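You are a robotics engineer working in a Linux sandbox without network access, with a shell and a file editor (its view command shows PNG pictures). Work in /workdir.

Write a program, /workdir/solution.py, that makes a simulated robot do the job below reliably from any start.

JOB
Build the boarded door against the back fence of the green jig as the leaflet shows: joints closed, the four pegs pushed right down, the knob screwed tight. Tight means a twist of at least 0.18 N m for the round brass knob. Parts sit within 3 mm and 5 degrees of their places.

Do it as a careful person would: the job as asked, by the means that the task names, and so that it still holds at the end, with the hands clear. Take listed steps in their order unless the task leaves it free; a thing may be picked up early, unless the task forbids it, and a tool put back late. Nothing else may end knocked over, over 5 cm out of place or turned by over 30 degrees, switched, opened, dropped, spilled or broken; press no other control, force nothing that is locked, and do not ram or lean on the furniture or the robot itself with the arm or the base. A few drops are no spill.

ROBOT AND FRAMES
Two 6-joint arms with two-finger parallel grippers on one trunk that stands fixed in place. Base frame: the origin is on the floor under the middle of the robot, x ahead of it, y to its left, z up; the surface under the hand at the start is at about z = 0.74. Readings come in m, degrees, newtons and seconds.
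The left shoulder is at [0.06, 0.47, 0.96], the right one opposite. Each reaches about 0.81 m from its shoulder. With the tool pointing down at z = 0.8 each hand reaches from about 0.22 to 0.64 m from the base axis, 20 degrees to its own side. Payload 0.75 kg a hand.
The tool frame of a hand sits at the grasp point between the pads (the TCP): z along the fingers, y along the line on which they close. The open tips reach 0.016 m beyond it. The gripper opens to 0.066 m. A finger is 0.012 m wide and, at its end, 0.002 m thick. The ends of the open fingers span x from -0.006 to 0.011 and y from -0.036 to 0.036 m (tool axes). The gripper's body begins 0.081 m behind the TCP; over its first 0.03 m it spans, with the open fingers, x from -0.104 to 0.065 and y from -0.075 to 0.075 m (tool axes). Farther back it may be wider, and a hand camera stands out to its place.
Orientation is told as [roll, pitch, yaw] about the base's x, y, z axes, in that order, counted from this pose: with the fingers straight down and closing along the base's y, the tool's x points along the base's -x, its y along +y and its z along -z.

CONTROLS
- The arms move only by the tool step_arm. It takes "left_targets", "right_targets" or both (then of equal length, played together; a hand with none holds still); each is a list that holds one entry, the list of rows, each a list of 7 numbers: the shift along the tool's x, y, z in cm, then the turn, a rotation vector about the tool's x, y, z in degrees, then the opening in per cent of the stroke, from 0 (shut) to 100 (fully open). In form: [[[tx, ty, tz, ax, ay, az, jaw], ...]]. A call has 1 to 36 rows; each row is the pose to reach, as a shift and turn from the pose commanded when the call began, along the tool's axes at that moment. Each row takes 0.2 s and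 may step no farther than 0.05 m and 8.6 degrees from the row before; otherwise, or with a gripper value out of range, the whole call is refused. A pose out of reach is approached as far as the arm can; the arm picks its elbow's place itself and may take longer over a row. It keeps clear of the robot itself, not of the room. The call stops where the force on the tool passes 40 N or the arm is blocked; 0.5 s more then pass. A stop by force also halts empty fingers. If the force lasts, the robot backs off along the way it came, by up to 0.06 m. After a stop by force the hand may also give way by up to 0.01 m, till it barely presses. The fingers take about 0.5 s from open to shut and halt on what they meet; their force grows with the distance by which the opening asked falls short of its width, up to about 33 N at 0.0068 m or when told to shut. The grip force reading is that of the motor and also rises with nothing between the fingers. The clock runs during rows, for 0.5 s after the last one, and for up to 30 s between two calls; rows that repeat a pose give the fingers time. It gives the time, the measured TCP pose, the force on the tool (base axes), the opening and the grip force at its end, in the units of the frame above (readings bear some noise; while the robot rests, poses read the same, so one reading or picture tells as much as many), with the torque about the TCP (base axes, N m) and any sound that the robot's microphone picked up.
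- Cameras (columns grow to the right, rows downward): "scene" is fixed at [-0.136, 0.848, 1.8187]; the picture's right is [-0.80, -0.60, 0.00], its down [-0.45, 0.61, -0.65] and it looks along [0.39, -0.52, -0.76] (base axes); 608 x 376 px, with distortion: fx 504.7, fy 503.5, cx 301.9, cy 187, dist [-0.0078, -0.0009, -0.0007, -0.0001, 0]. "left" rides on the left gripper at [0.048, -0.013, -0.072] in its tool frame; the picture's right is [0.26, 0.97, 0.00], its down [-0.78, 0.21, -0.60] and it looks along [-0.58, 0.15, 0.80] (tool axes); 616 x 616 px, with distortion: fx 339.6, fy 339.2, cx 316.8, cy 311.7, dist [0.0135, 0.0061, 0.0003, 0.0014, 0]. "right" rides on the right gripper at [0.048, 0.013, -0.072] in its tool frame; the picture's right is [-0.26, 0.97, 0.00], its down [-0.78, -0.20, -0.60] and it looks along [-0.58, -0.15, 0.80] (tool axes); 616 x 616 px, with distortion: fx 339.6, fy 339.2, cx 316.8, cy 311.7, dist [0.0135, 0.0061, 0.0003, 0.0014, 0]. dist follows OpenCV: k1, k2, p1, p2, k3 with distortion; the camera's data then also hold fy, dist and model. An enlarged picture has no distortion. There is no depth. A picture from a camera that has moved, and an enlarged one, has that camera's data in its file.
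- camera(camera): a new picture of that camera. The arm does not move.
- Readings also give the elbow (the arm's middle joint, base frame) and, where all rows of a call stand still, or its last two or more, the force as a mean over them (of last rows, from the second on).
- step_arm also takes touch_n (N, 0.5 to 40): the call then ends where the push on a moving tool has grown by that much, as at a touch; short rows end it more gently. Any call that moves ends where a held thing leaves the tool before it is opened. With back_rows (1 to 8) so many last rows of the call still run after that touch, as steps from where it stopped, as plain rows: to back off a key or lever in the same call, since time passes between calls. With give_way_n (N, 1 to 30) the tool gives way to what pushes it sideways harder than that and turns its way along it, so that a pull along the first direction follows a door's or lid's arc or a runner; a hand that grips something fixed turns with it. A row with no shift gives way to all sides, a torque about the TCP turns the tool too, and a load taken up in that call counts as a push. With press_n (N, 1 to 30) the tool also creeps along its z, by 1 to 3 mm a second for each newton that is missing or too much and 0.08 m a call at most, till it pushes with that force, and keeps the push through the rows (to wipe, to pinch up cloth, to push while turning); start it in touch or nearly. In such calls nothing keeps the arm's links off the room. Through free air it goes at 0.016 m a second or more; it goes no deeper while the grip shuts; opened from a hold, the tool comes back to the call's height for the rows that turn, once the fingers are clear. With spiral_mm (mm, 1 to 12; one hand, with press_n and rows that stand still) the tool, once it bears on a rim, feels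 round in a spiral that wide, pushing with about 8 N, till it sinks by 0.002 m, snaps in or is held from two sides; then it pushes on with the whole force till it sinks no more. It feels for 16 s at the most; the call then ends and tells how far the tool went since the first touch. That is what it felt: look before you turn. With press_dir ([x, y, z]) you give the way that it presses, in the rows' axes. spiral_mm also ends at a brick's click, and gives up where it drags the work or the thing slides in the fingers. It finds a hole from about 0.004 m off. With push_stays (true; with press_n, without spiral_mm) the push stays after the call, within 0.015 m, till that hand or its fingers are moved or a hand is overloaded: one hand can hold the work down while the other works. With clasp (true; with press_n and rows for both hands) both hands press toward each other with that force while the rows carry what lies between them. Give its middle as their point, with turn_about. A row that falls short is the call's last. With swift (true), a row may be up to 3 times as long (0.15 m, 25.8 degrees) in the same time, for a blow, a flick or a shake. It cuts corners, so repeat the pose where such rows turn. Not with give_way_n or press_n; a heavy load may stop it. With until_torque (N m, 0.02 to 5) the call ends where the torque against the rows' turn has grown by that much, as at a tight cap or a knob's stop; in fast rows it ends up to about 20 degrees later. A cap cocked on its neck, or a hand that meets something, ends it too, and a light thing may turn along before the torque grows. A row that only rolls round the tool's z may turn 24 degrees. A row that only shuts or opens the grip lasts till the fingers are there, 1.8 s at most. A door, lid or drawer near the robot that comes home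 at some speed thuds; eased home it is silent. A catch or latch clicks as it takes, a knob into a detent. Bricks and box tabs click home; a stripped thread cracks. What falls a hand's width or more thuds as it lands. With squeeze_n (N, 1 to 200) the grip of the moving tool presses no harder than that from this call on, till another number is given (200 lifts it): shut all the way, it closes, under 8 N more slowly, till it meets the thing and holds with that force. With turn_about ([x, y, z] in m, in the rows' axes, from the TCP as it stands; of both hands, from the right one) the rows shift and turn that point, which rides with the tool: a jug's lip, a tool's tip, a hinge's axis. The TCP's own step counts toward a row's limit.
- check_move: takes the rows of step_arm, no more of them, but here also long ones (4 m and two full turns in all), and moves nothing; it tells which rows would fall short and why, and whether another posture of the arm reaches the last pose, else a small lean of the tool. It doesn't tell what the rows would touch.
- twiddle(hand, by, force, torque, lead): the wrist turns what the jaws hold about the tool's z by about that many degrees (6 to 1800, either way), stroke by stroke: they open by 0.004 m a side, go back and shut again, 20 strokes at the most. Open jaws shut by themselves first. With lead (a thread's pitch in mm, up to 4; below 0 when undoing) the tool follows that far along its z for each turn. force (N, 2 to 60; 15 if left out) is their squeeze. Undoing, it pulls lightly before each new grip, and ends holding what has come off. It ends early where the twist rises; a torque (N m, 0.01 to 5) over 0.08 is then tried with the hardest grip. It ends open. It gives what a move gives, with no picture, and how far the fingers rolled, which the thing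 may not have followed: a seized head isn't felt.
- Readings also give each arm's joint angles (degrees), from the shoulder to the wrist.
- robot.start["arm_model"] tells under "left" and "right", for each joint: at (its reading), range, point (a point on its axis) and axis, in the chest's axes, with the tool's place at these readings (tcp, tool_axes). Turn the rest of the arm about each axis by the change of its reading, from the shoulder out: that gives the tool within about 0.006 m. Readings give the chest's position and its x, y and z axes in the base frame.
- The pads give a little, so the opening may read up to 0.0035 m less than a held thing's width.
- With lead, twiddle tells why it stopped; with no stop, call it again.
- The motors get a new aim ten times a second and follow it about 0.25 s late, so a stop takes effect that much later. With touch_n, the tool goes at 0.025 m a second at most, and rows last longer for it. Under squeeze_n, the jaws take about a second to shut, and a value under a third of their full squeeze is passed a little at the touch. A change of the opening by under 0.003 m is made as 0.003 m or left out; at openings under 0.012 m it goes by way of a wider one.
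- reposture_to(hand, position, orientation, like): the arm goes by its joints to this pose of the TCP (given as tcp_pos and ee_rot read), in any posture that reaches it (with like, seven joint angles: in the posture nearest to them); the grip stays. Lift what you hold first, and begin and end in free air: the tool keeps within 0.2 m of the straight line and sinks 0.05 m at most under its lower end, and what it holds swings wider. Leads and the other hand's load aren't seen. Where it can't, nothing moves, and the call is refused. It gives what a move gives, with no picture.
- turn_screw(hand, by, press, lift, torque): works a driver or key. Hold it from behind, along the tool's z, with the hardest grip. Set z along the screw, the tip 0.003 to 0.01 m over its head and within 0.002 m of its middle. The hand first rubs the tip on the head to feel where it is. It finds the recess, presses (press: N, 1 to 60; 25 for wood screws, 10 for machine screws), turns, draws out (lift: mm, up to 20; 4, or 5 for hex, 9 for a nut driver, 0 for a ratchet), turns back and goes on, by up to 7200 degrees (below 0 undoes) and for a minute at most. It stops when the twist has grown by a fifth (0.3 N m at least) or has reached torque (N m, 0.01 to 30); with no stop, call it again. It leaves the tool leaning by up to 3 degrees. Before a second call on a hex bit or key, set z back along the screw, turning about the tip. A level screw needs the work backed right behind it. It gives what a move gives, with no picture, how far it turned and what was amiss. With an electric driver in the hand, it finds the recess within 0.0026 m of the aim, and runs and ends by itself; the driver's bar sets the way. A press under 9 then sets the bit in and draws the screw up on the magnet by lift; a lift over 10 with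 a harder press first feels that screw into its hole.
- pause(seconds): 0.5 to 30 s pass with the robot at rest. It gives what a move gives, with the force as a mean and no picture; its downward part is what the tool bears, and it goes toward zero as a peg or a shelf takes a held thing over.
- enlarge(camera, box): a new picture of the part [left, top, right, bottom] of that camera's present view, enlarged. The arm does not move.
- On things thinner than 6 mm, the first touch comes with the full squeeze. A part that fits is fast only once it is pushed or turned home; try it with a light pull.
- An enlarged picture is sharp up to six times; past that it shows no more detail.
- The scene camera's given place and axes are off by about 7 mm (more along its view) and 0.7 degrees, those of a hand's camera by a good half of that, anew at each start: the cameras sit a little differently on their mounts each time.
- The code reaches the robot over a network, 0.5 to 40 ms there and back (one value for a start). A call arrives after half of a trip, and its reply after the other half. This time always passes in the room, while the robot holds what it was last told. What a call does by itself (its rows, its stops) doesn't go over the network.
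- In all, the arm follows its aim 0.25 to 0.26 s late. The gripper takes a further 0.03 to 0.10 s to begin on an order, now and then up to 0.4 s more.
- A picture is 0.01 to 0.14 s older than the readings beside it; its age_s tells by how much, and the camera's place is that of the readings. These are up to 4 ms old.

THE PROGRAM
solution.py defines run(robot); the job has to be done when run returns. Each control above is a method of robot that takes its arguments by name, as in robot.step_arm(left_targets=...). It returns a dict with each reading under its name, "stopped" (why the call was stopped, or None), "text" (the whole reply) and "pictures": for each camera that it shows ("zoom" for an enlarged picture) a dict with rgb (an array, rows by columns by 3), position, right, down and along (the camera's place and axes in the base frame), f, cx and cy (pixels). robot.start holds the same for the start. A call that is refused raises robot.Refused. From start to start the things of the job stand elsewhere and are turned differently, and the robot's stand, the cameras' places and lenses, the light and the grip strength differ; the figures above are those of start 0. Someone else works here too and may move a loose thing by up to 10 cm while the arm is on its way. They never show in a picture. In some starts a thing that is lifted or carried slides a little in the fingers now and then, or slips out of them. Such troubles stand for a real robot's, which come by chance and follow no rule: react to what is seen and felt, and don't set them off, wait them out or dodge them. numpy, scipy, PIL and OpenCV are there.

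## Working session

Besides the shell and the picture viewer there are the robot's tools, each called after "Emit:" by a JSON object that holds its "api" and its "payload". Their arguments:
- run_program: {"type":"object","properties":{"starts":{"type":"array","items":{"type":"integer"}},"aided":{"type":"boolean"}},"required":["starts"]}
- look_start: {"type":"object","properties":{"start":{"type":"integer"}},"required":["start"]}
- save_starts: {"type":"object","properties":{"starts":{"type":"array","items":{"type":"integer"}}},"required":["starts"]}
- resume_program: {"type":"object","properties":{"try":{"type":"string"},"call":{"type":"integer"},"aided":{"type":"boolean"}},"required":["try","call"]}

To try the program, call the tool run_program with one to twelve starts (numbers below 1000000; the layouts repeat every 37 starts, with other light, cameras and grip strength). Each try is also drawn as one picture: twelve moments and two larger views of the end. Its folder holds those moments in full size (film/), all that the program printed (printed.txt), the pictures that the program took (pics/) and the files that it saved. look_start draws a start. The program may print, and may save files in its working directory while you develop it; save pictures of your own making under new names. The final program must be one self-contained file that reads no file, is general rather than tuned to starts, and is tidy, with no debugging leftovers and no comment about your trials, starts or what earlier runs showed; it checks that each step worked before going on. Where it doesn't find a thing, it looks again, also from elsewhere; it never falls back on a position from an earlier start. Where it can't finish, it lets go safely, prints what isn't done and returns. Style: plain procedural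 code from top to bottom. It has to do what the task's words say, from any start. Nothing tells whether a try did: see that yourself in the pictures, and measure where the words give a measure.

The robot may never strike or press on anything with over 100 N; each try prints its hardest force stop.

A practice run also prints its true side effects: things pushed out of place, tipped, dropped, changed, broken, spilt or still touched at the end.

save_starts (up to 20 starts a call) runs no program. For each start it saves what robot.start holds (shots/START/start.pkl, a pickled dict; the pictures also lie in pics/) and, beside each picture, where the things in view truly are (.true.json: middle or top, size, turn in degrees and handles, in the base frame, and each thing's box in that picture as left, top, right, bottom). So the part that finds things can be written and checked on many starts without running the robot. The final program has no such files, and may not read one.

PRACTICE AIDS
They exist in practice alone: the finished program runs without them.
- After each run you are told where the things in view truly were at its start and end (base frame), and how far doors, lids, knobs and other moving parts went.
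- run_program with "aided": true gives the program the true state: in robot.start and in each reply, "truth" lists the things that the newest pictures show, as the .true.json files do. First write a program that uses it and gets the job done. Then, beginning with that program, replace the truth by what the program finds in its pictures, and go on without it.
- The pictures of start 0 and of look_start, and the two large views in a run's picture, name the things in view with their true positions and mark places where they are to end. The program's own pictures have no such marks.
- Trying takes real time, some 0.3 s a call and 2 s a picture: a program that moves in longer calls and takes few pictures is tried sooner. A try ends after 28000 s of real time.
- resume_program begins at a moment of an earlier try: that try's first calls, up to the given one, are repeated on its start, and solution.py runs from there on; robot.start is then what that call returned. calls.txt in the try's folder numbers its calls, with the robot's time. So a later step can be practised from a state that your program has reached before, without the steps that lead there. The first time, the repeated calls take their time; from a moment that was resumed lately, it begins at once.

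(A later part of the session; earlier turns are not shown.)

```bash
cd /workdir; cat src/40_vision.py
```

```text
# ------------------------------------------------------------------ pictures

TABLE_SPOTS = np.array([(x, y, TABLE) for x in np.arange(0.3, 0.72, 0.02)
                        for y in np.arange(-0.5, 0.51, 0.02)])


def hull_points(points):
    """Indices of the points, in camera axes, that make up their silhouette."""
    flat = points[:, :2] / np.maximum(points[:, 2:], 2 * MM)
    return cv2.convexHull(flat.astype(np.float32), returnPoints=False).ravel()


def project(view, points):
    depth = np.maximum(points[..., 2:], 2 * MM)
    return points[..., :2] / depth * view['focal'] + view['centre']


def rays_through(view, pixels):
    return np.c_[(pixels - view['centre']) / view['focal'], np.ones(len(pixels))]


def lookup(image, pixels):
    """The image's values at these pixels; zero outside it."""
    flat = pixels.reshape(-1, 2).astype(np.float32)
    flat = np.resize(flat, (len(flat) // 1024 + 1, 1024, 2))
    values = cv2.remap(image, flat, None, cv2.INTER_LINEAR)
    values = values.reshape(-1, *image.shape[2:])[:pixels.size // 2]
    return values.reshape(*pixels.shape[:-1], *image.shape[2:])


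def make_view(hand, picture):
    """A picture without distortion, with its gradients and its edges."""
    focal = np.array([picture['f'], picture.get('fy', picture['f'])])
    centre = np.array([picture['cx'], picture['cy']])
    lens = np.array([[focal[0], 0, centre[0]], [0, focal[1], centre[1]], [0, 0, 1]])
    size = picture['rgb'].shape[1::-1]
    maps = cv2.initUndistortRectifyMap(lens, np.array(picture.get('dist', [0.0] * 5)),
                                       None, lens, size, cv2.CV_32FC1)
    rgb = cv2.remap(picture['rgb'].astype(np.float32), *maps, cv2.INTER_CUBIC,
                    borderMode=cv2.BORDER_REPLICATE)
    rgb = cv2.GaussianBlur(rgb, (0, 0), 0.8)
    view = dict(hand=hand, q=arms[hand]['q'], opening=arms[hand]['opening'],
                focal=focal, centre=centre, rgb=rgb,
                dx=cv2.Sobel(rgb, cv2.CV_32F, 1, 0) / 8,
                dy=cv2.Sobel(rgb, cv2.CV_32F, 0, 1) / 8)
    strongest = (view['dx'] ** 2 + view['dy'] ** 2).argmax(2)[..., None]
    dx, dy = (np.take_along_axis(view[key], strongest, 2)[..., 0] for key in ('dx', 'dy'))
    edges = cv2.Canny((16 * dx).astype(np.int16), (16 * dy).astype(np.int16),
                      30, 60, L2gradient=True) > 0
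    slant = np.arctan2(dy, dx)
    view['distance'] = np.stack([
        np.minimum(255, 4 * cv2.distanceTransform(
            np.uint8(~(edges & (np.abs(np.sin(slant - k * np.pi / 8)) < 0.33))),
            cv2.DIST_L2, 3)) for k in range(8)]).astype(np.uint8)
    mask_fingers(view)
    sort_colours(view)
    return view


def ramp(values, low, high):
    return np.clip((values - low) / (high - low), 0, 1)


def table_colour(view):
    """The logarithms of the table's colour, which is the bluest one on the table."""
    arm = arms[view['hand']]
    spots = apply(inverse(camera_of(view)), TABLE_SPOTS)
    spots = spots[(lookup(view['clear'], project(view, spots)) > 0.9) & (spots[:, 2] > 0.05)]
    spots = spots[cast(spots, scene_in(view, things))[0] > 1]
    if len(spots) < 25:
        return arm['table'] - arm['table'].mean() + np.log(150)
    logs = np.log(lookup(view['rgb'], project(view, spots)).clip(0, 255) + 3)
    warmth = logs[:, :2].mean(1) - logs[:, 2]
    arm['table'] = np.median(logs[warmth < np.percentile(warmth, 15) + 0.07], 0)
    return arm['table']


def sort_colours(view):
    """Say for each pixel, from 0 to 255, how green, wooden, dark, pale and brassy it is."""
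    level = view['rgb'].clip(0, 255)
    logs = np.log(level + 3) - table_colour(view).astype(np.float32)
    red, yellow, light = logs[..., 0] - logs[..., 1], logs[..., 1] - logs[..., 2], logs.mean(2)
    lit = ramp(level.max(2), 12, 24)
    green = ramp(yellow - red, 0.14, 0.26) * ramp(red, -0.04, -0.1) * lit
    dark = (ramp(red, 0.12, 0.22) * ramp(light, -0.15, -0.3) * lit
            * np.maximum(ramp(yellow - red, 0.16, 0.08), ramp(light, -1, -1.4)))
    wood = ramp(yellow, 0.17, 0.27) * ramp(red, -0.04, 0.02) * (1 - dark)
    pale = ramp(light.clip(-0.3, 0.25) + 1.5 * (red + yellow), 0.12, 0.3) * ramp(light, -0.4, -0.1)
    pale = np.maximum(pale, ramp(level[..., 0], 246, 253)) * (1 - wood) * (1 - green)
    brass = ramp(yellow - 2 * red, 0.07, 0.19) * ramp(red, 0, 0.06) * ramp(yellow, 0.25, 0.4) * lit
    brass = np.maximum(brass, pale * cv2.morphologyEx(brass, cv2.MORPH_CLOSE, np.ones((15, 15))))
    shares = dict(green=green, dark=dark, wood=wood, pale=pale, brass=brass, warm=np.maximum(wood + dark, pale))
    view.update({colour: np.uint8(255 * share.clip(0, 1)) for colour, share in shares.items()})


def mask_fingers(view):
    clear = np.zeros(view['rgb'].shape[:2], np.uint8)
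    clear[7:-7, 7:-7] = 1
    for side in (-1, 1):
        corners = np.vstack([finger(view['opening'], side, share) for share in (0, 1.75)])
        corners = apply(inverse(mount(view['hand'])), corners)
        outline = project(view, corners[hull_points(corners)])
        cv2.fillConvexPoly(clear, outline.round().astype(np.int32), 0)
    view['clear'] = cv2.erode(clear, np.ones((7, 7), np.uint8))


def cast(rays, scene):
    """At what multiple of each ray the scene is met, and the colour there."""
    nearest, colours = np.full(len(rays), np.inf), np.full(len(rays), 'table')
    for shape, pose in scene:
        eye, ways = inverse(pose)[:3, 3], rays @ pose[:3, :3]
        for solid in shape['solids']:
            slope = ways @ solid['normals'].T + 1e-12
            meet = (solid['offsets'] - 0.2 * MM - solid['normals'] @ eye) / slope
            enter = np.where(slope < 0, meet, 0).max(1)
            hit = enter < np.minimum(nearest, np.where(slope > 0, meet, np.inf).min(1))
            nearest[hit], colours[hit] = enter[hit], solid['colour'] or shape['colour']
    return nearest, colours


def outline_of(shape, pose):
    """Edge points and their directions, for a shape at a pose in camera axes."""
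    points, ways = [shape['points']], [shape['ways']]
    for body in shape['turned']:
        ring = body[hull_points(apply(pose, body))] / MM
        more = along_lines(list(zip(ring, np.roll(ring, -1, 0))), 1.5)
        points.append(more[0])
        ways.append(more[1])
    return np.vstack(points), np.vstack(ways)


def visible_edges(view, shape, pose, scene):
    """Edge points in view, with their pixels, normals and pixel Jacobians."""
    points, ways = outline_of(shape, pose)
    seen = apply(pose, points)
    pixels = project(view, seen)
    tangents = project(view, apply(pose, points + MM * ways)) - pixels
    keep = (seen[:, 2] > 20 * MM) & (lookup(view['clear'], pixels) > 0.9)
    keep &= np.linalg.norm(tangents, axis=1) * seen[:, 2] > 0.25 * MM * view['focal'][0]
    keep[keep] = cast(seen[keep], scene)[0] > 1
    points, pixels, tangents = points[keep], pixels[keep], unit(tangents[keep])
    flow = np.stack([project(view, apply(pose @ twist(step), points)) - pixels
                     for step in 1e-5 * np.eye(6)], -1) / 1e-5
    return points, pixels, tangents @ [[0, 1], [-1, 0]], flow


def nearest_edges(view, pixels, normals, reach):
    """How far along each normal the picture has an edge, and how clear it is."""
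    steps = np.arange(-reach - 0.5, reach + 0.6, 0.5)
    probes = pixels[:, None] + steps[:, None] * normals[:, None]
    slope = 0
    for aside in (-1.5, 0, 1.5):
        at = probes + aside * normals[:, None] @ [[0, 1], [-1, 0]]
        slope = slope + (lookup(view['dx'], at) * normals[:, None, :1]
                         + lookup(view['dy'], at) * normals[:, None, 1:]) / 3
    slope = np.linalg.norm(slope, axis=2)
    before, peak, after = slope[:, :-2], slope[:, 1:-1], slope[:, 2:]
    merit = np.sqrt(peak) * np.exp(-1.4 * (steps[1:-1] / reach) ** 2)
    merit *= (peak >= before) & (peak > after) & (peak > 1.8)
    best = np.arange(len(pixels)), merit.argmax(1)
    before, peak, after = before[best], peak[best], after[best]
    fine = 0.25 * (before - after) / np.minimum(before - 2 * peak + after, -1e-6)
    return steps[1:-1][best[1]] + fine.clip(-1, 1), np.minimum(peak / 6, 1) * (merit[best] > 0)


def agreement(view, shape, pose, scene, changes, blur, most):
    """How well edges and colours agree with the view, for each change of pose."""
    points, pixels, normals, _ = visible_edges(view, shape, pose, scene)
    if len(points) < 6:
        return np.zeros(len(changes))
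    some = RANDOM.permutation(len(points))[:most]
    points, pixels, normals = points[some], pixels[some], normals[some]
    aside = normals * RANDOM.uniform(2, 2 + 2 * blur, (len(points), 1))
    depth = np.tile(apply(pose, points)[:, 2:], (2, 1))
    probes = rays_through(view, np.r_[pixels + aside, pixels - aside]) * depth
    colours = cast(probes, scene)[1]
    expected = np.where(colours == shape['colour'], 1.0, -1.0) * bool(shape['solids'])
    expected[(colours == 'fence') & (shape['colour'] != 'green')] = 0
    points = np.r_[points, apply(inverse(pose), probes)]
    turns = pose[:3, :3] @ Rotation.from_rotvec(changes[:, 3:]).as_matrix()
    seen = points @ turns.transpose(0, 2, 1) + apply(pose, changes[:, :3])[:, None]
    u, v = (project(view, seen) + 0.5).clip(0, len(view['clear']) - 1).astype(int).T
    clear, count = view['clear'][v, u], len(pixels)
    slants = np.round(np.arctan2(normals[:, 1], normals[:, 0]) * 8 / np.pi).astype(int) % 8
    distance = view['distance'][slants[:, None], v[:count], u[:count]] / 4
    edges = (1 / (1 + (distance / blur) ** 2) - 0.4) * clear[:count]
    paint = (view[shape['colour']][v[count:], u[count:]] / 255 - 0.5) * clear[count:]
    return (edges.sum(0) + expected @ paint) / most


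def moved(items, step):
    return [(shape, pose @ twist(part)) for (shape, pose), part in zip(items, step.reshape(-1, 6))]


def rough_fit(view, items, prior, others):
    """The offsets of the items, within the prior, that agree best with the view."""
    root = np.linalg.cholesky(prior + 1e-14 * np.eye(len(prior)))
    doubts = np.concatenate([
        np.linalg.norm(visible_edges(view, *item, items + others)[3] @ rows, axis=(1, 2))
        for item, rows in zip(items, np.split(root, len(items)))])
    best = np.zeros(len(prior))
    if len(doubts) < 12:
        return best
    blur, tries = 0.3 * doubts.mean(), 1.2 * RANDOM.normal(size=(2000, len(prior)))
    for _ in range(int(np.clip(4 + 3 * np.log2(blur + 0.1), 2, 14))):
        now = moved(items, root @ best)
        changes = np.split((tries - best) @ root.T, len(items), 1)
        merit = np.mean([agreement(view, *item, now + others, change, max(blur, 1.0),
                                   max(50, 160 // len(items)))
                         for item, change in zip(now, changes)], 0)
        elite = tries[np.argsort(0.002 * (tries ** 2).sum(1) / len(items) - merit)[:25]]
        best, blur = elite[0], 0.7 * blur
        scatter = RANDOM.normal(size=(480, 25)) @ (elite - elite.mean(0)) / 5
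        scatter *= RANDOM.uniform(0.2, 1.3, (480, 1))
        scatter[np.arange(0, 480, 4), RANDOM.integers(len(prior), size=120)] += RANDOM.normal(0, 0.6, 120)
        tries = np.r_[elite, np.repeat(elite[:12], 40, 0) + scatter]
    return root @ best


def share_found(view, shape, pose, scene):
    """The share of a shape's edges that the view shows, with stress on its worst direction."""
    points, pixels, normals, flow = visible_edges(view, shape, pose, scene)
    miss, clearness = nearest_edges(view, pixels, normals, 1.5)
    found, depth = (np.abs(miss) < 0.9) & (clearness > 0), apply(pose, points)[:, 2:]
    one, other = (cast(rays_through(view, pixels + aside * normals) * depth, scene)[1] for aside in (-2.5, 2.5))
    plain = (one == other) | (np.isin(one, ['wood', 'fence']) & np.isin(other, ['wood', 'fence']))
    due = np.where(plain & ~found & bool(shape['solids']), 0.3, 1)
    telling = np.einsum('ni,nij->nj', normals, flow)[:, :2] ** 2
    telling /= (flow[:, :, :3] ** 2).sum(1).max(1, keepdims=True)
    return (found.sum() / max(due.sum(), 15) + np.min((found @ telling + 3.2) / (due @ telling + 4))) / 2


def fine_fit(view, items, prior, others, step):
    """Gauss-Newton fit of the edges; says which share of each item's were found."""
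    size = len(prior)
    for reach in (4, 3, 2.5, 2, 1.5, 1.5):
        now, slopes, misses, weights = moved(items, step), [], [], []
        for i, item in enumerate(now):
            _, pixels, normals, flow = visible_edges(view, *item, now + others)
            miss, clearness = nearest_edges(view, pixels, normals, reach)
            slopes.append(np.zeros((len(miss), size)))
            slopes[i][:, 6 * i:6 * i + 6] = np.einsum('ni,nij->nj', normals, flow)
            misses.append(miss + slopes[i] @ step)
            weights.append(clearness * 40 / max(40, len(miss)) / 0.5 ** 2)
        slope, miss = np.vstack(slopes), np.concatenate(misses)
        for _ in range(3):
            weight = np.concatenate(weights) / (1 + ((miss - slope @ step) / (0.3 * reach)) ** 2)
            information, pull = slope.T @ (slope * weight[:, None]), slope.T @ (weight * miss)
            step = np.linalg.solve(np.eye(size) + prior @ information, prior @ pull)
    now = moved(items, step)
    found = [share_found(view, *item, now + others) for item in now]
    return dict(step=step, found=np.array(found), information=information, pull=pull,
                surprise=step @ np.linalg.solve(prior + 1e-14 * np.eye(size), step))


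def scene_in(view, names):
    """These things, with their poses in the axes of the view's camera."""
    to_camera = inverse(camera_of(view))
    return [(SHAPES[name], to_camera @ pose_of(name)) for name in names]


def in_sight(view, name):
    """How many of a thing's edge points the view should show."""
    return len(visible_edges(view, *scene_in(view, [name])[0], scene_in(view, things))[0])


def measure(view, names):
    """Fit known things to a view together, without touching the filter."""
    hand, jacobians = view['hand'], []
    for name in names:
        keys = [name, (hand, 'camera')]
        keys += [(arm, key) for key in ('joints', 'base', 'flex')
                 for arm in {hand, things[name]['held_by'] or hand}]
        jacobians.append(linearise(lambda: scene_in(view, [name])[0][1], keys))
    jacobian = np.vstack(jacobians)
    prior = jacobian @ covariance @ jacobian.T
    items = scene_in(view, names)
    others = scene_in(view, [name for name in things if name not in names])
    step = rough_fit(view, items, prior, others)
    return dict(fine_fit(view, items, prior, others, step), jacobian=jacobian)


def track(view, names, enough=0.6):
    """Correct the filter by a view; gives those of the things that were seen."""
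    names = [name for name in names if name in things and in_sight(view, name) >= 20]
    while names:
        fit = measure(view, names)
        if fit['found'].min() >= enough and fit['surprise'] < 30 + 10 * len(names):
            absorb(fit['jacobian'], fit['information'], fit['pull'])
            break
        del names[fit['found'].argmin()]
    return names


def track_best(view, name, options, enough=0.6):
    """Track a thing from the best of several poses with their doubts; None is its present pose."""
    before, results = (state.copy(), covariance.copy(), things[name]), []
    for rank, (pose, doubt) in enumerate(options):
        loosen(name, doubt) if pose is None else anchor(name, pose, doubt)
        if in_sight(view, name) >= 20:
            fit = measure(view, [name])
            if fit['found'][0] >= enough and fit['surprise'] < 40:
                absorb(fit['jacobian'], fit['information'], fit['pull'])
                results.append((fit['found'][0] - 0.04 * min(rank, 2) - 0.003 * fit['surprise'],
                                state.copy(), covariance.copy(), things[name]))
        state[:], covariance[:], things[name] = before
        if results and results[-1][0] > 0.85:
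            break
    if results:
        _, state[:], covariance[:], things[name] = max(results, key=lambda result: result[0])
    return bool(results)


def track_loose(view, name):
    """Track a thing that lies flat, but may have shifted or turned."""
    return track_best(view, name, [(None, lying(*doubt)) for doubt in ((1.5, 1), (5, 4), (14, 9))])


def fit_fingers(view):
    """Find how the camera sits on the hand from the fingers' silhouettes."""
    hand = view['hand']
    pose, lines = inverse(mount(hand)), []
    jacobian = linearise(lambda: inverse(mount(hand)), [(hand, 'camera')])
    for side in (-1, 1):
        corners = np.vstack([finger(view['opening'], side, share) for share in (0, 0.6)])
        ring = list(hull_points(apply(pose, corners)))
        lines += [corners[[a, b]] / MM for a, b in zip(ring, ring[1:] + ring[:1]) if min(a, b) < 4]
    items = [(drawing('dark', (0, 0, 0), [], lines, pitch=1), pose)]
    whole = dict(view, clear=np.ones_like(view['clear']))
    prior = jacobian @ covariance @ jacobian.T
    fit = fine_fit(whole, items, prior, [], rough_fit(whole, items, prior, []))
    if fit['found'][0] > 0.75:
        absorb(jacobian, fit['information'], fit['pull'])
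        mask_fingers(view)
    return fit['found'][0] > 0.75
```

```bash
cd /workdir; cat src/50_motion.py src/55_plan.py
```

```text
# -------------------------------------------------------------------- motion
# A joint comes to rest off its aim, by its sag and, against the way it last
# went, by its friction.  Aims allow for that, and each move improves the figures.

JOINT_SLACK = np.array([0.04, 0.04, 0.06, 0.1, 0.1, 0.25]) * DEG
STIFFNESS = np.array([72, 200, 200, 60, 100, 12])
GLANCE = ('hand', 'q', 'focal', 'centre', 'clear', 'green', 'dark', 'wood', 'pale', 'brass', 'warm')
link, glances, bumps = {}, [], []


def call(control, **arguments):
    """Use one of the robot's controls and take in its readings."""
    try:
        reply = getattr(link['robot'], control)(**arguments)
    except link['robot'].Refused as refusal:
        raise Trouble('%s was refused: %s' % (control, refusal)) from None
    for hand in HANDS:
        if hand + '_ee_rot' in reply:
            arms[hand].update(q=joints(hand, read_pose(reply, hand)),
                              opening=reply[hand + '_opening'],
                              force=np.array(reply[hand + '_contact_force']),
                              moment=np.array(reply[hand + '_moment']))
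    return reply


def lag(hand, q, ways):
    """How far from their aims the joints rest after going these ways (0: still)."""
    pose = forward(hand, q)
    out = np.hypot(*(pose[:2, 3] - SHOULDER[hand][:2]))
    lean = pose[:2, 2] @ [np.cos(q[0]), np.sin(q[0])]
    sag = np.array([0, 2.35 * out, 0.55, 0, 0.5 * lean, 0]) * DEG
    friction = np.array([0.28, 1.5 * out, 0.48, 0.13, 0.2, 0.36]) * DEG
    learnt = arms[hand]['learnt']
    return sag + learnt[0] - ways * (friction + learnt[1])


def bend(hand, q, force):
    """How far the joints give under that force at the tool."""
    moves = [forward(hand, q + step)[:3, 3] - forward(hand, q)[:3, 3] for step in 1e-6 * np.eye(6)]
    return np.dot(moves, force) / 1e-6 / STIFFNESS


def play(hand, steps):
    """Play rows of shifts and turns from the present aim."""
    arm = arms[hand]
    targets = [[*map(float, step / spread(10, 1)), float(100 * arm['jaw'] / STROKE)] for step in steps]
    stopped = call('step_arm', squeeze_n=arm['squeeze'], **{hand + '_targets': [targets]})['stopped']
    if stopped:
        arm['aim'] = arm['q']
        raise Trouble('the %s arm stopped: %s' % (hand, stopped))


def send(hand, aims):
    """Play a list of joint aims."""
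    poses = [forward(hand, q) for q in [arms[hand]['aim']] + aims]
    rows = poses[:1]
    for start, end in zip(poses, poses[1:]):
        step = untwist(inverse(start) @ end)
        count = 1 + int(max(np.linalg.norm(step[:3]) / 0.048, np.linalg.norm(step[3:]) / (8.3 * DEG)))
        rows += [start @ twist(step * k / count) for k in range(1, count + 1)]
    for first in range(0, len(rows) - 1, 20):
        play(hand, [untwist(inverse(rows[first]) @ pose) for pose in rows[first + 1:first + 21]])
    arms[hand]['aim'] = aims[-1]


def roll_to(hand, angle, pace=22 * DEG):
    """Turn the wrist's last joint alone."""
    arm = arms[hand]
    turn = angle - arm['aim'][5]
    count = 1 + int(abs(turn) / pace)
    play(hand, [np.r_[np.zeros(5), turn * k / count] for k in range(1, count + 1)])
    arm['aim'] = np.r_[arm['aim'][:5], angle]


def eased(length, pace):
    """Shares of a way of that length, in steps that start softly and end slowly."""
    steps = [min(0.7 * MM, length)]
    while sum(steps) < length:
        steps.insert(0, min(2.3 * steps[0], pace, 0.6 * (length - sum(steps)) + 0.3 * pace))
    return np.cumsum(steps) / sum(steps)


def way_to(hand, goal, pace, level=1.0, detour=lambda pose, share: pose):
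    """Readings along a line to a true pose; at full level a held thing does not tip."""
    first, last, start, path = arms[hand]['q'], readings_for(hand, goal), tool_pose(hand), []
    length = max(np.linalg.norm(goal[:3, 3] - start[:3, 3]), 0.25 * np.abs(last - first).max())
    for share in eased(length + 1e-6, pace):
        q = first + share * (last - first)
        axes, between = tool_pose(hand, q)[:3, :3], start + share * (goal - start)
        upright = unit(axes @ between[2, :3])
        axes = turn_between(upright, unit(upright + level * (UP - upright))) @ axes
        path.append(q + wrap(readings_for(hand, detour(frame(between[:3, 3], axes), share)) - q))
    return path


def follow(hand, path, force=np.zeros(3)):
    """Lead the joints along a path of readings, allowing for their lag and a load."""
    arm, aims = arms[hand], []
    arm['ways'], turned_at = np.zeros(6), arm['q']
    arm['learnt'] *= np.exp(-np.abs(path[-1] - arm['q'])[:3].max() / (30 * DEG))
    for i, q in enumerate(path):
        going = np.abs(q - turned_at) > JOINT_SLACK
        arm['ways'] = np.where(going, np.sign(q - turned_at), arm['ways'])
        turned_at = np.where(going, q, turned_at)
        aims.append(q - lag(hand, q, arm['ways'])
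                    + bend(hand, q, force) * min(1, (i + 1) / min(3, len(path))))
    send(hand, aims)


def glide(hand, goal, pace, force=np.zeros(3)):
    """Move the tool in a straight line, ready to push with that force."""
    follow(hand, way_to(hand, goal, pace), force)


def learn(hand):
    """Improve the sag and friction of those joints that have just moved freely."""
    arm = arms[hand]
    miss = arm['q'] - arm['aim'] - lag(hand, arm['q'], arm['ways'])
    if np.abs(miss).max() < 2 * DEG:
        arm['learnt'] += miss.clip(-DEG, DEG) * [0.3 * arm['ways'] ** 2, -0.12 * arm['ways']]


def off_by(hand, pose):
    """How far the tool is from a pose, a degree counting as a millimetre."""
    miss = untwist(inverse(pose) @ tool_pose(hand))
    return max(np.linalg.norm(miss[:3]), np.linalg.norm(miss[3:]) / DEG * MM)


def go(hand, goal, within=1.0, pace=35 * MM):
    """Move the tool through free air until it is that near a pose, asking less with each try."""
    for count in range(6):
        glide(hand, goal, pace)
        if off_by(hand, goal) > 8 * MM and np.linalg.norm(arms[hand]['force']) > 18:
            bumps.append(tool_pose(hand)[:2, 3])
            raise Trouble('something is in the way of the %s hand' % hand)
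        learn(hand)
        if off_by(hand, goal) < within * (1 + 0.2 * count):
            break


def set_jaws(hand, opening):
    if abs(opening - arms[hand]['jaw']) > 0.5 * MM:
        arms[hand]['jaw'] = opening
        send(hand, [arms[hand]['aim']] * 2)


def rest_pose(hand):
    return frame([0.30, 0.46 * SIDE[hand], 1.0], DOWN)


def wake(hand):
    """Bring an arm to rest by its joints, which also tells where it is aimed."""
    pose = rest_pose(hand)
    call('reposture_to', hand=hand, position=list(map(float, pose[:3, 3])), orientation=[0, 0, 0])
    arms[hand].update(aim=joints(hand, pose), learnt=np.zeros((2, 6)), squeeze=200)


def look(hand):
    picture = call('camera', camera=hand)['pictures'][hand]
    let_flex(hand)
    view = make_view(hand, picture)
    if view['opening'] > 60 * MM:
        fit_fingers(view)
        arms[hand]['window'] = {key: view[key] for key in ('clear', 'focal', 'centre')}
    glances[:] = glances[-59:] + [{key: view[key] for key in GLANCE}]
    return view


# ------------------------------------------------------------------ planning

CRUISING = TABLE + 64 * MM
TIP = np.array([3.5, 0, 16]) * MM
BODY = MM * np.array(
    [(x, y, z) for x in np.linspace(-104, 65, 9) for y in np.linspace(-75, 75, 7) for z in (-81, -135)]
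    + [(x, y, -64) for x in (35, 55, 72) for y in (-35, 0, 35)])
# Until the leaflet is found, the hands keep out of this room behind the jig.
LEAFLET_ROOM = dict(normals=np.array([(-0.891, 0, 0.454), (0, 1, 0), (0, -1, 0), UP]),
                    offsets=np.array([-35, 360, 360, 260]) * MM)
PLATFORM = prism(rect(-500, 190, -900, 900), 0, 835)
TABLE_TOP = dict(normals=UP[None], offsets=np.array([TABLE]))


def tool_at(tip, yaw, lean, roll=0.0):
    """The tool's pose with the middle of its fingertips at that point."""
    axes = rz(yaw) @ rx(roll) @ ry(lean) @ DOWN
    return frame(tip - axes @ TIP, axes)


def random_axes(most_tilt):
    bearing, yaw = RANDOM.uniform(-np.pi, np.pi, 2)
    return rz(bearing) @ ry(most_tilt * RANDOM.random() ** 0.7) @ rz(yaw) @ DOWN


def finger_points(opening, shares=(0, 0.1, 0.2, 0.3, 0.4, 0.55, 0.75, 1, 1.3, 1.7)):
    return np.vstack([finger(opening, side, share) for share in shares for side in (-1, 1)])


def obstacles(ignore=()):
    """The faces of all that stands about, and where each solid's faces begin."""
    solids = [(TABLE_TOP, frame()), (PLATFORM, frame())]
    if 'jig' in things and 'leaflet' not in things:
        solids.append((LEAFLET_ROOM, pose_of('jig')))
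    solids += [(solid, pose_of(name)) for name in things for solid in SHAPES[name]['solids']
               if name not in ignore and not things[name]['held_by']]
    normals = [solid['normals'] @ pose[:3, :3].T for solid, pose in solids]
    offsets = [solid['offsets'] + n @ pose[:3, 3] for (solid, pose), n in zip(solids, normals)]
    return np.vstack(normals), np.concatenate(offsets), np.cumsum([0] + [*map(len, offsets)])[:-1]


def gaps(points, world):
    """How far each point is from the nearest obstacle."""
    normals, offsets, firsts = world
    return np.maximum.reduceat(points @ normals.T - offsets, firsts, axis=1).min(1)


def strain(hand, pose):
    """A cost that grows toward the ends of the joints' ranges."""
    q = readings_for(hand, pose)
    room = np.minimum(q - JOINT_LOW, JOINT_HIGH - q)
    return np.exp(-room / (9 * DEG)).sum() if room.min() > 0 else np.inf


def in_reach(hand, pose):
    """The pose, leant outward by a few degrees where the arm would be too straight to be steady."""
    outward = unit((pose[:3, 3] - SHOULDER[hand]) * [1, 1, 0])
    for lean in np.arange(14) * DEG:
        leant = frame(pose[:3, 3], turn_between(-UP, np.sin(lean) * outward - np.cos(lean) * UP) @ pose[:3, :3])
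        if readings_for(hand, leant)[2] > JOINT_LOW[2] + 13 * DEG * (lean < 4.5 * DEG):
            break
    return leant


def trouble_at(hand, pose, opening, world, room=2 * MM):
    """The cost of a pose: the arm's strain, the hand's lack of room, and earlier bumps there."""
    cost = strain(hand, pose) + 2 * sum(np.linalg.norm(pose[:2, 3] - bump) < 12 * MM for bump in bumps)
    if cost < np.inf:
        fingers = gaps(apply(pose, finger_points(opening)), world).min()
        body = gaps(apply(pose, BODY), world).min()
        cost += 0.4 * max(0, room - fingers) / MM + 0.15 * max(0, 15 * MM + room - body) / MM
    return cost


def cheapest(options, what):
    """The option with the least cost, which comes first in each."""
    best = min(options, key=lambda option: option[0], default=[np.inf])
    if best[0] > 20:
        raise Trouble('no way to ' + what)
    return best[1:]


def distance_to(hand, pose):
    return np.abs(readings_for(hand, pose) - arms[hand]['q']) @ [1, 1, 1, 0.5, 0.5, 0.3]


def raised(pose, height):
    return shifted(pose, height * UP)


def held_by(hand):
    return [name for name in things if things[name]['held_by'] == hand]


def points_on(hand):
    """Points on a hand and on what it holds, in the tool's axes."""
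    points = [finger_points(arms[hand]['opening'], (0, 0.5, 1)), BODY]
    for name in held_by(hand):
        box = [(x, y, z) for x in (-0.5, 0, 0.5) for y in (-0.5, 0.5) for z in (0, 1)]
        points.append(apply(inverse(tool_pose(hand)) @ pose_of(name), box * SHAPES[name]['size']))
    return np.vstack(points)


def cruise(hand, goal):
    """Take the tool over the things until it is above a pose.

    A round load would roll far if it fell, so it is carried slowly, and close over what lies below."""
    points, world = points_on(hand), obstacles()
    gently = any(name not in BARS for name in held_by(hand))
    tops = relief(1) if gently else np.full(CELLS.shape[:2], CRUISING, np.float32)
    floor = np.max([grown(tops, 12 + 5 * k) + (14 - 10 * k) * MM for k in range(1 + 4 * gently)], 0)

    def lifted(pose, dip=0.0):
        low = apply(pose, points)
        return raised(pose, max(-dip, (height_in(floor, low).clip(max=CRUISING) - low[:, 2]).max()))

    if off_by(hand, lifted(tool_pose(hand))) > 5 * MM:
        go(hand, lifted(tool_pose(hand)))
    options, dip = [], gently * 0.7 * np.linalg.norm((goal - tool_pose(hand))[:2, 3])
    for level, bow in ((1, 0), (1, 0.04), (1, 0.1), (0.6, 0), (0.6, 0.05), (0, 0), (0, 0.06)):
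        inward = bow * unit((SHOULDER[hand] - goal[:3, 3]) * [1, 1, 0])
        path = way_to(hand, lifted(goal), (14 if gently else 35) * MM, level, lambda pose, share: lifted(
            shifted(pose, np.sin(np.pi * share) * inward), dip * min(share, 1 - share)))
        beyond = max(np.max([JOINT_LOW - path, path - JOINT_HIGH]) - 3 * DEG, 0)
        gap = min(gaps(apply(tool_pose(hand, q), points), world).min() for q in path)
        options.append((beyond / DEG + 0.3 * max(0, 12 * MM - gap) / MM + 2 * (1 - level) + 5 * bow, path))
        if options[-1][0] < 0.6:
            break
    follow(hand, min(options, key=lambda option: option[0])[1])
    learn(hand)


def travel(hand, goal, within=4 * MM):
    """Take the tool to a pose, with the other arm at rest."""
    other = HANDS[hand == 'left']
    if off_by(other, rest_pose(other)) > 0.08:
        cruise(other, rest_pose(other))
    if off_by(hand, goal) > 0.02:
        cruise(hand, goal)
    if off_by(hand, goal) > within:
        go(hand, goal, within)


def viewpoints(hands, points, distance, steep, bearing):
    """Hands and poses, with their costs, from which the camera shows these points."""
    world, middle, options = obstacles(), points.mean(0), []
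    before = np.reshape([camera_of(glance)[:3, 3] for glance in glances[-3:]], (-1, 3))
    for hand in hands:
        arm, eye = arms[hand], mount(hand)
        for _ in range(700):
            axes = random_axes(50 * DEG)
            ray = axes @ eye[:3, :3] @ unit(np.r_[RANDOM.normal([0, 0.15], 0.15), 1])
            pose = frame(middle - distance * RANDOM.uniform(0.9, 1.2) * ray - axes @ eye[:3, 3], axes)
            cost = trouble_at(hand, pose, STROKE, world, 25 * MM)
            if cost == np.inf:
                continue
            cost += 0.3 * max(0, CRUISING - apply(pose, finger_points(STROKE, [0]))[:, 2].min()) / MM
            seen = apply(inverse(pose @ eye), points)
            cost += 5 * (1 - lookup(arm['window']['clear'], project(arm['window'], seen)).mean())
            cost += ((np.arcsin(-ray[2]) - steep) / (22 * DEG)) ** 2 + 0.25 * distance_to(hand, pose)
            cost += 0.8 * np.exp(-((before - (pose @ eye)[:3, 3]) ** 2).sum(1) / (0.4 * distance) ** 2).sum()
            if bearing is not None:
                cost += 2 * (1 + np.cos(np.arctan2(ray[1], ray[0]) - bearing))
            options.append((cost, hand, pose))
    return [option for option in options if option[0] < 20]


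def look_at(points, distance, steep=70 * DEG, bearing=None, hands=HANDS):
    """A picture of these points, from that far, that steeply and from that side."""
    hand, pose = cheapest(viewpoints(hands, np.array(points), distance, steep, bearing)
                          or viewpoints(hands, np.array(points), distance + 0.15, steep, bearing), 'look there')
    travel(hand, pose, 0.02)
    set_jaws(hand, STROKE)
    return look(hand)


def corners_of(*names):
    return np.vstack([apply(pose_of(name), solid['corners'])
                      for name in names for solid in SHAPES[name]['solids']])
```

```bash
cd /workdir; cat src/60_search.py src/65_survey.py
```

```text
# ------------------------------------------------------------ finding things
# Glances at the table are drawn into charts, seen from above.  A chart suggests
# where a thing is, and a close look at its edges confirms that.

CELL = 2 * MM
CORNER = np.array([0.14, -0.76])
CELLS = CORNER + CELL * np.dstack(np.mgrid[:360, :780])
DOT = dict(size=np.zeros(3), solids=[prism(circle(0, 0, 2.5), 0, 1)])


def in_jig(x, y, z=0.0, yaw=0.0):
    """A pose given in millimetres and degrees in the jig's axes."""
    return pose_of('jig') @ frame(np.array([x, y, z]) * MM, rz(yaw * DEG))


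def jig_place(name, point=(0, 0, 0)):
    """Where a point of a thing is, in millimetres in the jig's axes."""
    return apply(inverse(pose_of('jig')) @ pose_of(name), np.array(point) * MM) / MM


def sight_of(glance, points):
    """The pixels of these points in a glance, and how well it shows each."""
    camera = camera_of(glance)
    seen = apply(inverse(camera), points)
    pixels, distance = project(glance, seen), np.linalg.norm(seen, axis=-1)
    steep = (camera[2, 3] - points[..., 2]) / distance
    return pixels, (lookup(glance['clear'], pixels) * ramp(steep, 0.3, 0.8)
                    * (seen[..., 2] > 0.03) * 0.33 / distance)


def fill(image, corners, value):
    hull = cv2.convexHull((16 * corners).clip(-1e5, 1e5).round().astype(np.int32))
    cv2.fillConvexPoly(image, hull, value, shift=4)


def known_solids():
    """The colour and the corners of each solid that stands on the table, the low ones first."""
    solids = [(solid['colour'] or SHAPES[name]['colour'], apply(pose_of(name), solid['corners']))
              for name in things if not things[name]['held_by'] for solid in SHAPES[name]['solids']]
    return sorted(solids, key=lambda solid: solid[1][:, 2].max())


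def unexplained(colour):
    """The glances, less those parts where a known thing could pass for that colour."""
    alike = [corners + 5 * MM * np.sign(corners - corners.mean(0)) for own, corners in known_solids()
             if own in (colour, 'fence', 'brass', 'warm') or (colour == 'warm' and own != 'green')]
    rest = [dict(glance, clear=glance['clear'].copy()) for glance in glances]
    for glance in rest:
        to_camera = inverse(camera_of(glance))
        for corners in alike:
            seen = apply(to_camera, corners)
            if seen[:, 2].max() > 0.03:
                fill(glance['clear'], project(glance, seen), 0)
    return rest


def colour_at(views, colour, points):
    """From -1 to 1: do the views show that colour at these points?  0 if unseen."""
    total = weight = 0
    for view in views:
        pixels, share = sight_of(view, points)
        total = total + share * (lookup(view[colour], pixels) / np.float32(127.5) - 1)
        weight = weight + share
    return total / np.maximum(weight, 0.6)


def sweep(middle, reach):
    """Look over the table around a point until it has been seen from two sides."""
    spots = np.array([in_jig(x, y, 0)[:3, 3] for x in range(-290, 200, 40) for y in range(-570, 520, 40)
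                      if x < 60 or abs(y) > 200])
    spots = spots[np.linalg.norm(spots[:, :2] - middle[:2], axis=1) < reach]
    wanted = np.full(len(spots), 1.1) - sum(sight_of(glance, spots)[1] for glance in glances)
    for _ in range(16):
        if (wanted > 0.5).sum() <= 0.02 * len(spots):
            break
        near = np.linalg.norm(spots[:, None] - spots, axis=2) < 0.17
        left_first = 1 + 0.8 * spots[:, 1]
        patch = near[np.argmax(near @ wanted.clip(0, 1) * left_first)] & (wanted > 0)
        view = look_at(spots[patch], 0.33)
        track(view, ['jig'])
        wanted -= np.maximum(sight_of(glances[-1], spots)[1], 0.3 * patch)


def grown(image, cells):
    return cv2.dilate(image, cv2.getStructuringElement(cv2.MORPH_ELLIPSE, (2 * cells + 1,) * 2))


def relief(tallest=34 * MM):
    """For each cell, the height of the table or of the known things up to that tall."""
    heights = np.full(CELLS.shape[:2], TABLE, np.float32)
    for _, corners in known_solids():
        if corners[:, 2].max() < TABLE + tallest:
            fill(heights, (corners[:, 1::-1] - CORNER[::-1]) / CELL, corners[:, 2].max())
    return heights


def height_in(heights, points):
    """What a chart of heights gives under these points."""
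    rows, columns = ((points[:, :2] - CORNER) / CELL).round().clip(0, np.array(heights.shape) - 1).astype(int).T
    return heights[rows, columns].astype(float)


def chart(colour, rise):
    """Where that colour is, so high over the ground, apart from the known things."""
    picture = colour_at(unexplained(colour), colour, np.dstack([CELLS, relief() + rise]))
    if 'jig' in things:
        x, y = (CELLS - pose_of('jig')[:2, 3]).transpose(2, 0, 1)
        picture[(x < -0.33) | (y < -0.64) | (y > 0.55)] = -1
    return picture.astype(np.float32)


def best_places(picture, shape, yaws, count):
    """The merits, places and yaws at which a shape's footprint fits a chart best."""
    half = int(max(np.linalg.norm(solid['corners'], axis=1).max() for solid in shape['solids']) / CELL) + 9
    merits, turns, places = np.full(picture.shape, -9.0), np.zeros(picture.shape), []
    for yaw in yaws:
        inside = np.zeros((2 * half + 1,) * 2, np.float32)
        for solid in shape['solids']:
            fill(inside, (solid['corners'] @ rz(yaw).T)[:, 1::-1] / CELL + half, 1)
        rim = grown(inside, 7) - grown(inside, 2)
        merit = cv2.filter2D(picture, -1, inside / inside.sum() - 0.6 * rim / rim.sum(),
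                             borderType=cv2.BORDER_CONSTANT)
        turns[merit > merits] = yaw
        merits = np.maximum(merits, merit)
    for _ in range(count):
        cell = np.unravel_index(merits.argmax(), merits.shape)
        places.append((merits[cell], *CELLS[cell], turns[cell]))
        merits[np.linalg.norm(CELLS - CELLS[cell], axis=2) < 15 * MM + 0.2 * shape['size'][0]] = -9
    return places


def flat_guesses(name):
    """Likely poses of a thing that lies flat."""
    shape = SHAPES[name]
    places = best_places(chart(shape['colour'], shape['size'][2]), shape, np.arange(0, 180, 3) * DEG, 3)
    return [frame([x, y, height_in(relief(), np.array([[x, y]]))[0]], rz(yaw))
            for merit, x, y, yaw in places if merit > 0.4]


# Points on a peg or the knob and points beside it: across it and along it, in millimetres.
PROBES = {
    'peg': ([(0, z) for z in (4.3, 9.4, 14.4, 19.4, 24.5, 29, 33)], [(12, 25), (-12, 25), (0, 45), (0, -9)]),
    'knob': ([(0, 3), (0, 12), (0, 20), (0, 27), (5, 4), (-5, 4), (11, 22), (-11, 22)],
             [(13, 4), (-13, 4), (13, 11), (-13, 11), (19, 22), (-19, 22), (0, 37), (0, -7)]),
}


def upright_or_fallen(name, spot):
    """The merit and pose at which the glances best show a peg or the knob near a spot."""
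    (width, _, length), colour = SHAPES[name]['size'], SHAPES[name]['colour']
    count = 5000
    tilt = np.where(RANDOM.random(count) < 0.25, 0, RANDOM.uniform(25, 110, count).clip(0, 90)) * DEG
    bearing = RANDOM.uniform(0, 2 * np.pi, count)
    axes = np.c_[np.sin(tilt) * np.cos(bearing), np.sin(tilt) * np.sin(bearing), np.cos(tilt)]
    across = np.c_[-np.sin(bearing), np.cos(bearing), np.zeros(count)]
    feet = spot[:2] + RANDOM.normal(0, 2.5 * MM, (count, 2))
    feet -= axes[:, :2] * RANDOM.uniform(0, length, (count, 1))
    ground = height_in(relief(), feet)
    sunk = (name in PEGS) & (np.abs(ground - TABLE - 18 * MM) < MM) & (tilt == 0)
    lift = 5 * np.sin(tilt) if name in PEGS else np.maximum(8 * np.sin(tilt), 14 * np.sin(tilt) - 17 * np.cos(tilt))
    feet = np.c_[feet, ground + (lift - 12 * sunk) * MM]
    on, beside = (feet[:, None] + MM * np.array(probes) @ np.stack([across, axes], 1)
                  for probes in PROBES[name.split()[0]])
    seen, around = colour_at(unexplained(colour), colour, on), colour_at(glances, colour, beside)
    seen[sunk, :2] = seen[sunk, 2:4]
    merit = seen.mean(1) - 0.1 * around[:, -2:].sum(1) + 0.1 * (tilt == 0)
    merit -= 0.3 * around[:, :2].max(1) if name in PEGS else 0.5 * around[:, :-2].mean(1)
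    best = np.argsort(-merit)[:8]
    best = best[axes[best] @ axes[best[0]] > 0.95]
    return merit[best[0]], frame(feet[best].mean(0), turn_between(UP, unit(axes[best].mean(0))))


def small_guesses(name):
    """Likely poses of a peg or the knob."""
    width, _, length = SHAPES[name]['size']
    spots = [place[1:3] for rise in (0.7 * length, 0.35 * length, 0.5 * width)
             for place in best_places(chart(SHAPES[name]['colour'], rise), DOT, [0], 4)]
    guesses = []
    for merit, pose in sorted((upright_or_fallen(name, np.array(spot)) for spot in spots),
                              key=lambda guess: -guess[0]):
        if merit > 0.3 and all(np.linalg.norm((pose - other)[:3, 3]) > 2 * width for other in guesses):
            guesses.append(pose)
    return guesses[:4]


def guesses_for(name):
    """Likely poses of a thing; the rose and the knob are first sought on their block's posts."""
    guesses = []
    for x in (-30, 30) if name in ('rose', 'knob') and 'knob block' in things else ():
        pose = pose_of('knob block') @ frame([x * MM, 0, 26 * MM])
        rim = apply(pose, [(*point, SHAPES[name]['size'][2] / MM - 3) for point in circle(0, 0, 11)] * np.array(MM))
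        taken = any(np.linalg.norm((pose_of(other) - pose)[:3, 3]) < 0.02 for other in ('rose', 'knob') if other in things)
        guesses.append((-1 if taken else colour_at(glances, 'warm', rim).mean(), x, pose))
    guesses = [pose for merit, _, pose in sorted(guesses, reverse=True) if merit > 0]
    return guesses + (small_guesses(name) if name in (*PEGS, 'knob') else flat_guesses(name))


def shade(view, name, points):
    """How light points of a thing are, given in millimetres; nan where they are hidden."""
    seen = apply(scene_in(view, [name])[0][1], np.reshape(points, (-1, 3)) * MM)
    pixels = project(view, seen)
    shown = (lookup(view['clear'], pixels) > 0.9) & (cast(seen, scene_in(view, things))[0] > 1)
    light = np.log(lookup(view['rgb'], pixels).clip(0).mean(1) + 3)
    return np.where(shown, light, np.nan).reshape(np.shape(points)[:-1])


def typical(values):
    return np.nanmedian(values) if np.isfinite(values).mean() > 0.3 else 0.0


def side_evidence(view, name):
    """Above zero where the view shows the holes or the groove on the side they are drawn on."""
    if 'stile' in name:
        mirrored, holes = shade(view, name, [[(x + dx, y, 20) for x in (-110, 110) for dx in (-2, 0, 2)]
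                                             for y in (-6, 6)])
        return typical(mirrored - holes)
    side = np.sign(inverse(scene_in(view, [name])[0][1])[1, 3])
    top, lip, groove = shade(view, name, [[(x, 20 * side, z) for x in range(-50, 51, 5)]
                                          for z in (17.5, 15, 11.8)])
    return side * (typical(lip - groove) - 0.045) if np.isfinite(top + groove).mean() > 0.3 else 0.0


def turn_round(name, turn, doubt):
    anchor(name, pose_of(name) @ turn, doubt)


def find_side(name, view):
    """Turn the drawing of a stile or a rail the way the part itself lies."""
    evidence = side_evidence(view, name) if 'stile' in name else 0.0
    for count, side in enumerate((1, -1, 1, -1)):
        if abs(evidence) > 0.15 or (count == 2 and abs(evidence) > 0.05):
            break
        face = apply(pose_of(name), [(x * MM, 20 * side * MM, 15 * MM) for x in (-60, 0, 60)])
        view = (look_at(face, 0.17, 35 * DEG, heading(pose_of(name)) + side * np.pi / 2)
                if 'rail' in name else look_at(corners_of(name), 0.22))
        if track(view, [name]):
            evidence += side_evidence(view, name)
    note('side', name, evidence * 100, count)
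    if evidence < 0:
        turn_round(name, frame(axes=rz(np.pi)), lying(1.5, 1))


def find_point(name):
    """Turn the drawing of a fallen peg end for end if that fits it better."""
    swap, doubt, evidence = frame(SHAPES[name]['size'] * UP, rx(np.pi)), spread(1.5, 2), 0.0
    for _ in range(3):
        view = look_at(corners_of(name), 0.13, 60 * DEG)
        for sign in (1, -1):
            evidence += sign * measure(view, [name])['found'][0]
            turn_round(name, swap, doubt)
        if abs(evidence) > 0.2:
            break
    note('point', name, evidence * 100)
    if evidence < 0:
        turn_round(name, swap, doubt)


def confirm_flat(name, guess):
    """Look closely at a guess: is the thing there, flat or propped up on something?"""
    anchor(name, guess, lying(5, 2.5))
    for _ in range(2):
        view = look_at(corners_of(name), 0.12 + 0.4 * SHAPES[name]['size'][0], 65 * DEG)
        track(view, [other for other in things if other != name])
        if track_best(view, name, [(guess, lying(5, 2.5)), (raised(guess, 6 * MM), spread(7, np.array([8, 5, 4])))], 0.65):
            break
    else:
        return False
    if things[name]['pose'][2, 3] > guess[2, 3] and not track(look_at(corners_of(name), 0.2), [name]):
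        return False
    if 'stile' in name or 'rail' in name:
        find_side(name, view)
    return True


def ways_to_lie(name, guess):
    """Poses and doubts to try for a small thing; a fallen knob may point another way."""
    if guess[2, 2] > 0.99:
        return [(guess, lying(3, 0))] + [(raised(guess, 3 * MM), spread(3, 10))] * (name == 'rose')
    middle = frame(apply(guess, SHAPES[name]['size'] * UP / 2))
    return [(middle @ frame(axes=rz(turn * DEG)) @ inverse(middle) @ guess, spread(3, np.array([10, 10, 0])))
            for turn in ([0] if name in PEGS else [0, 180, 40, -40])]


def confirm_small(name, guess):
    """Look at a guess from several sides: do two views in a row show the thing there?"""
    middle, hit = apply(guess, SHAPES[name]['size'] * UP / 2), False
    for count in range(5):
        view = look_at(middle + 20 * MM * np.r_[np.eye(3), -np.eye(3)], 0.15, 55 * DEG)
        track(view, [other for other in things if other != name])
        if hit and track_best(view, name, [(None, spread(0, 0)), (None, spread(1.5, 6))], 0.7):
            if name in PEGS and pose_of(name)[2, 2] < 0.95:
                find_point(name)
            return True
        things.pop(name, None)
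        merit, better = (1 - 0.3 * count, guess) if name == 'rose' else upright_or_fallen(name, middle)
        anchor(name, better, lying(3, 0))
        options = ways_to_lie(name, guess) * (name == 'knob' and guess[2, 2] > 0.99) + ways_to_lie(name, better)
        hit = merit > 0.3 and track_best(view, name, options, 0.7)
        if count and not hit and merit < 0.3 + 0.25 * count:
            break
    return False


def find(name):
    """Find a thing: in the latest glances, else near where it last was, else anywhere."""
    lost = name in things
    middle = pose_of(name if lost else 'jig')[:3, 3]
    for reach in (0.2, 0.35, 2) if lost else (0, 2, 2):
        things.pop(name, None)
        if reach:
            glances.clear()
            sweep(middle, reach)
        for guess in guesses_for(name):
            if (confirm_small if name in (*PEGS, 'rose', 'knob') else confirm_flat)(name, guess):
                return
            del things[name]
    raise Trouble('the %s cannot be found' % name)


def find_again(name):
    """Find a thing that may not be where it was; its block may have been moved with it."""
    if name in BARS and name in things and pose_of(name)[2, 3] < PLATE + 3 * MM:
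        view = look_at(corners_of(name), 0.24)
        track(view, ['jig'])
        if track_best(view, name, [(None, lying(2, 1)), (None, lying(6, 5))], 0.75):
            return
    block = 'peg block' if name in PEGS else 'knob block' if name in ('rose', 'knob') else None
    lost = [name]
    if block in things and not track(look_at(corners_of(block), 0.2), [block]):
        to_block = inverse(pose_of(block))
        riders = [other for other in (*PEGS, 'knob', 'rose') if other in things
                  and np.all(np.abs(to_block @ pose_of(other))[:2, 3] < SHAPES[block]['size'][:2] / 2)]
        for rider in riders:
            del things[rider]
        lost = [block] + riders + lost * (name not in riders)
    for other in lost:
        find(other)


def find_jig():
    plate = dict(SHAPES['jig'], solids=[prism(rect(-265, 0, -140, 140), 0, 1)])
    for hand in HANDS:
        for x, y, z in ((0.38, 0.12, 1.0), (0.34, 0.2, 1.08), (0.4, 0.05, 1.05)):
            travel(hand, frame([x, y * SIDE[hand], z], rz(-15 * DEG * SIDE[hand]) @ ry(20 * DEG) @ DOWN), 0.02)
            view = look(hand)
            if hand == 'left' or 'jig' not in things:
                _, x, y, _ = best_places(chart('green', PLATE - TABLE), plate, [0], 1)[0]
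                anchor('jig', frame([x, y, PLATE]), lying(25, 2))
                if not track(view, ['jig'], 0.65):
                    del things['jig']
                    continue
            elif not track(view, ['jig'], 0.65):
                continue
            for steep in (55, 75):
                track(look_at(corners_of('jig'), 0.3, steep * DEG, hands=[hand]), ['jig'])
            break
    if 'jig' not in things:
        raise Trouble('the jig cannot be found')


def find_leaflet():
    """Find the leaflet behind the jig, to keep clear of it."""
    picture = np.minimum(1, 2.5 * chart('warm', 12 * MM) + 1.5)
    x, y = (CELLS - pose_of('jig')[:2, 3]).transpose(2, 0, 1)
    picture[(x < 0.02) | (x > 0.18) | (np.abs(y) > 0.4)] = 0
    _, x, y, yaw = best_places(picture, SHAPES['leaflet'], np.arange(-14, 15) * DEG, 1)[0]
    guess = frame([x, y, TABLE], rz(yaw))
    for _ in range(3):
        things.pop('leaflet', None)
        view = look_at(apply(guess, [(0, y, 0) for y in (-0.24, -0.18, 0, 0.18, 0.24)]), 0.36, 50 * DEG)
        track(view, list(things))
        anchor('leaflet', guess, spread(np.array([10, 30, 0.1]), np.array([0.05, 0.05, 1.5])))
        if track(view, ['leaflet'], 0.55):
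            break


def swap_names(one, other):
    poses = pose_of(one), pose_of(other)
    anchor(one, poses[1], lying(2, 1))
    anchor(other, poses[0], lying(2, 1))


def survey():
    """Find the jig and all that stands about it."""
    find_jig()
    sweep(pose_of('jig')[:3, 3], 2)
    for name in list(SHAPES)[1:]:
        find_leaflet() if name == 'leaflet' else find(name)
    stud = [colour_at(glances, 'wood', apply(pose_of(name), np.outer([26, 29, 32], UP) * MM)).mean()
            for name in ('plain stile', 'studded stile')]
    note('stud', np.array(stud) * 100)
    if stud[0] < stud[1]:
        swap_names('plain stile', 'studded stile')
    for one, other in (('left rail', 'right rail'), ('first pale board', 'last pale board')):
        if jig_place(one)[1] < jig_place(other)[1]:
            swap_names(one, other)
```

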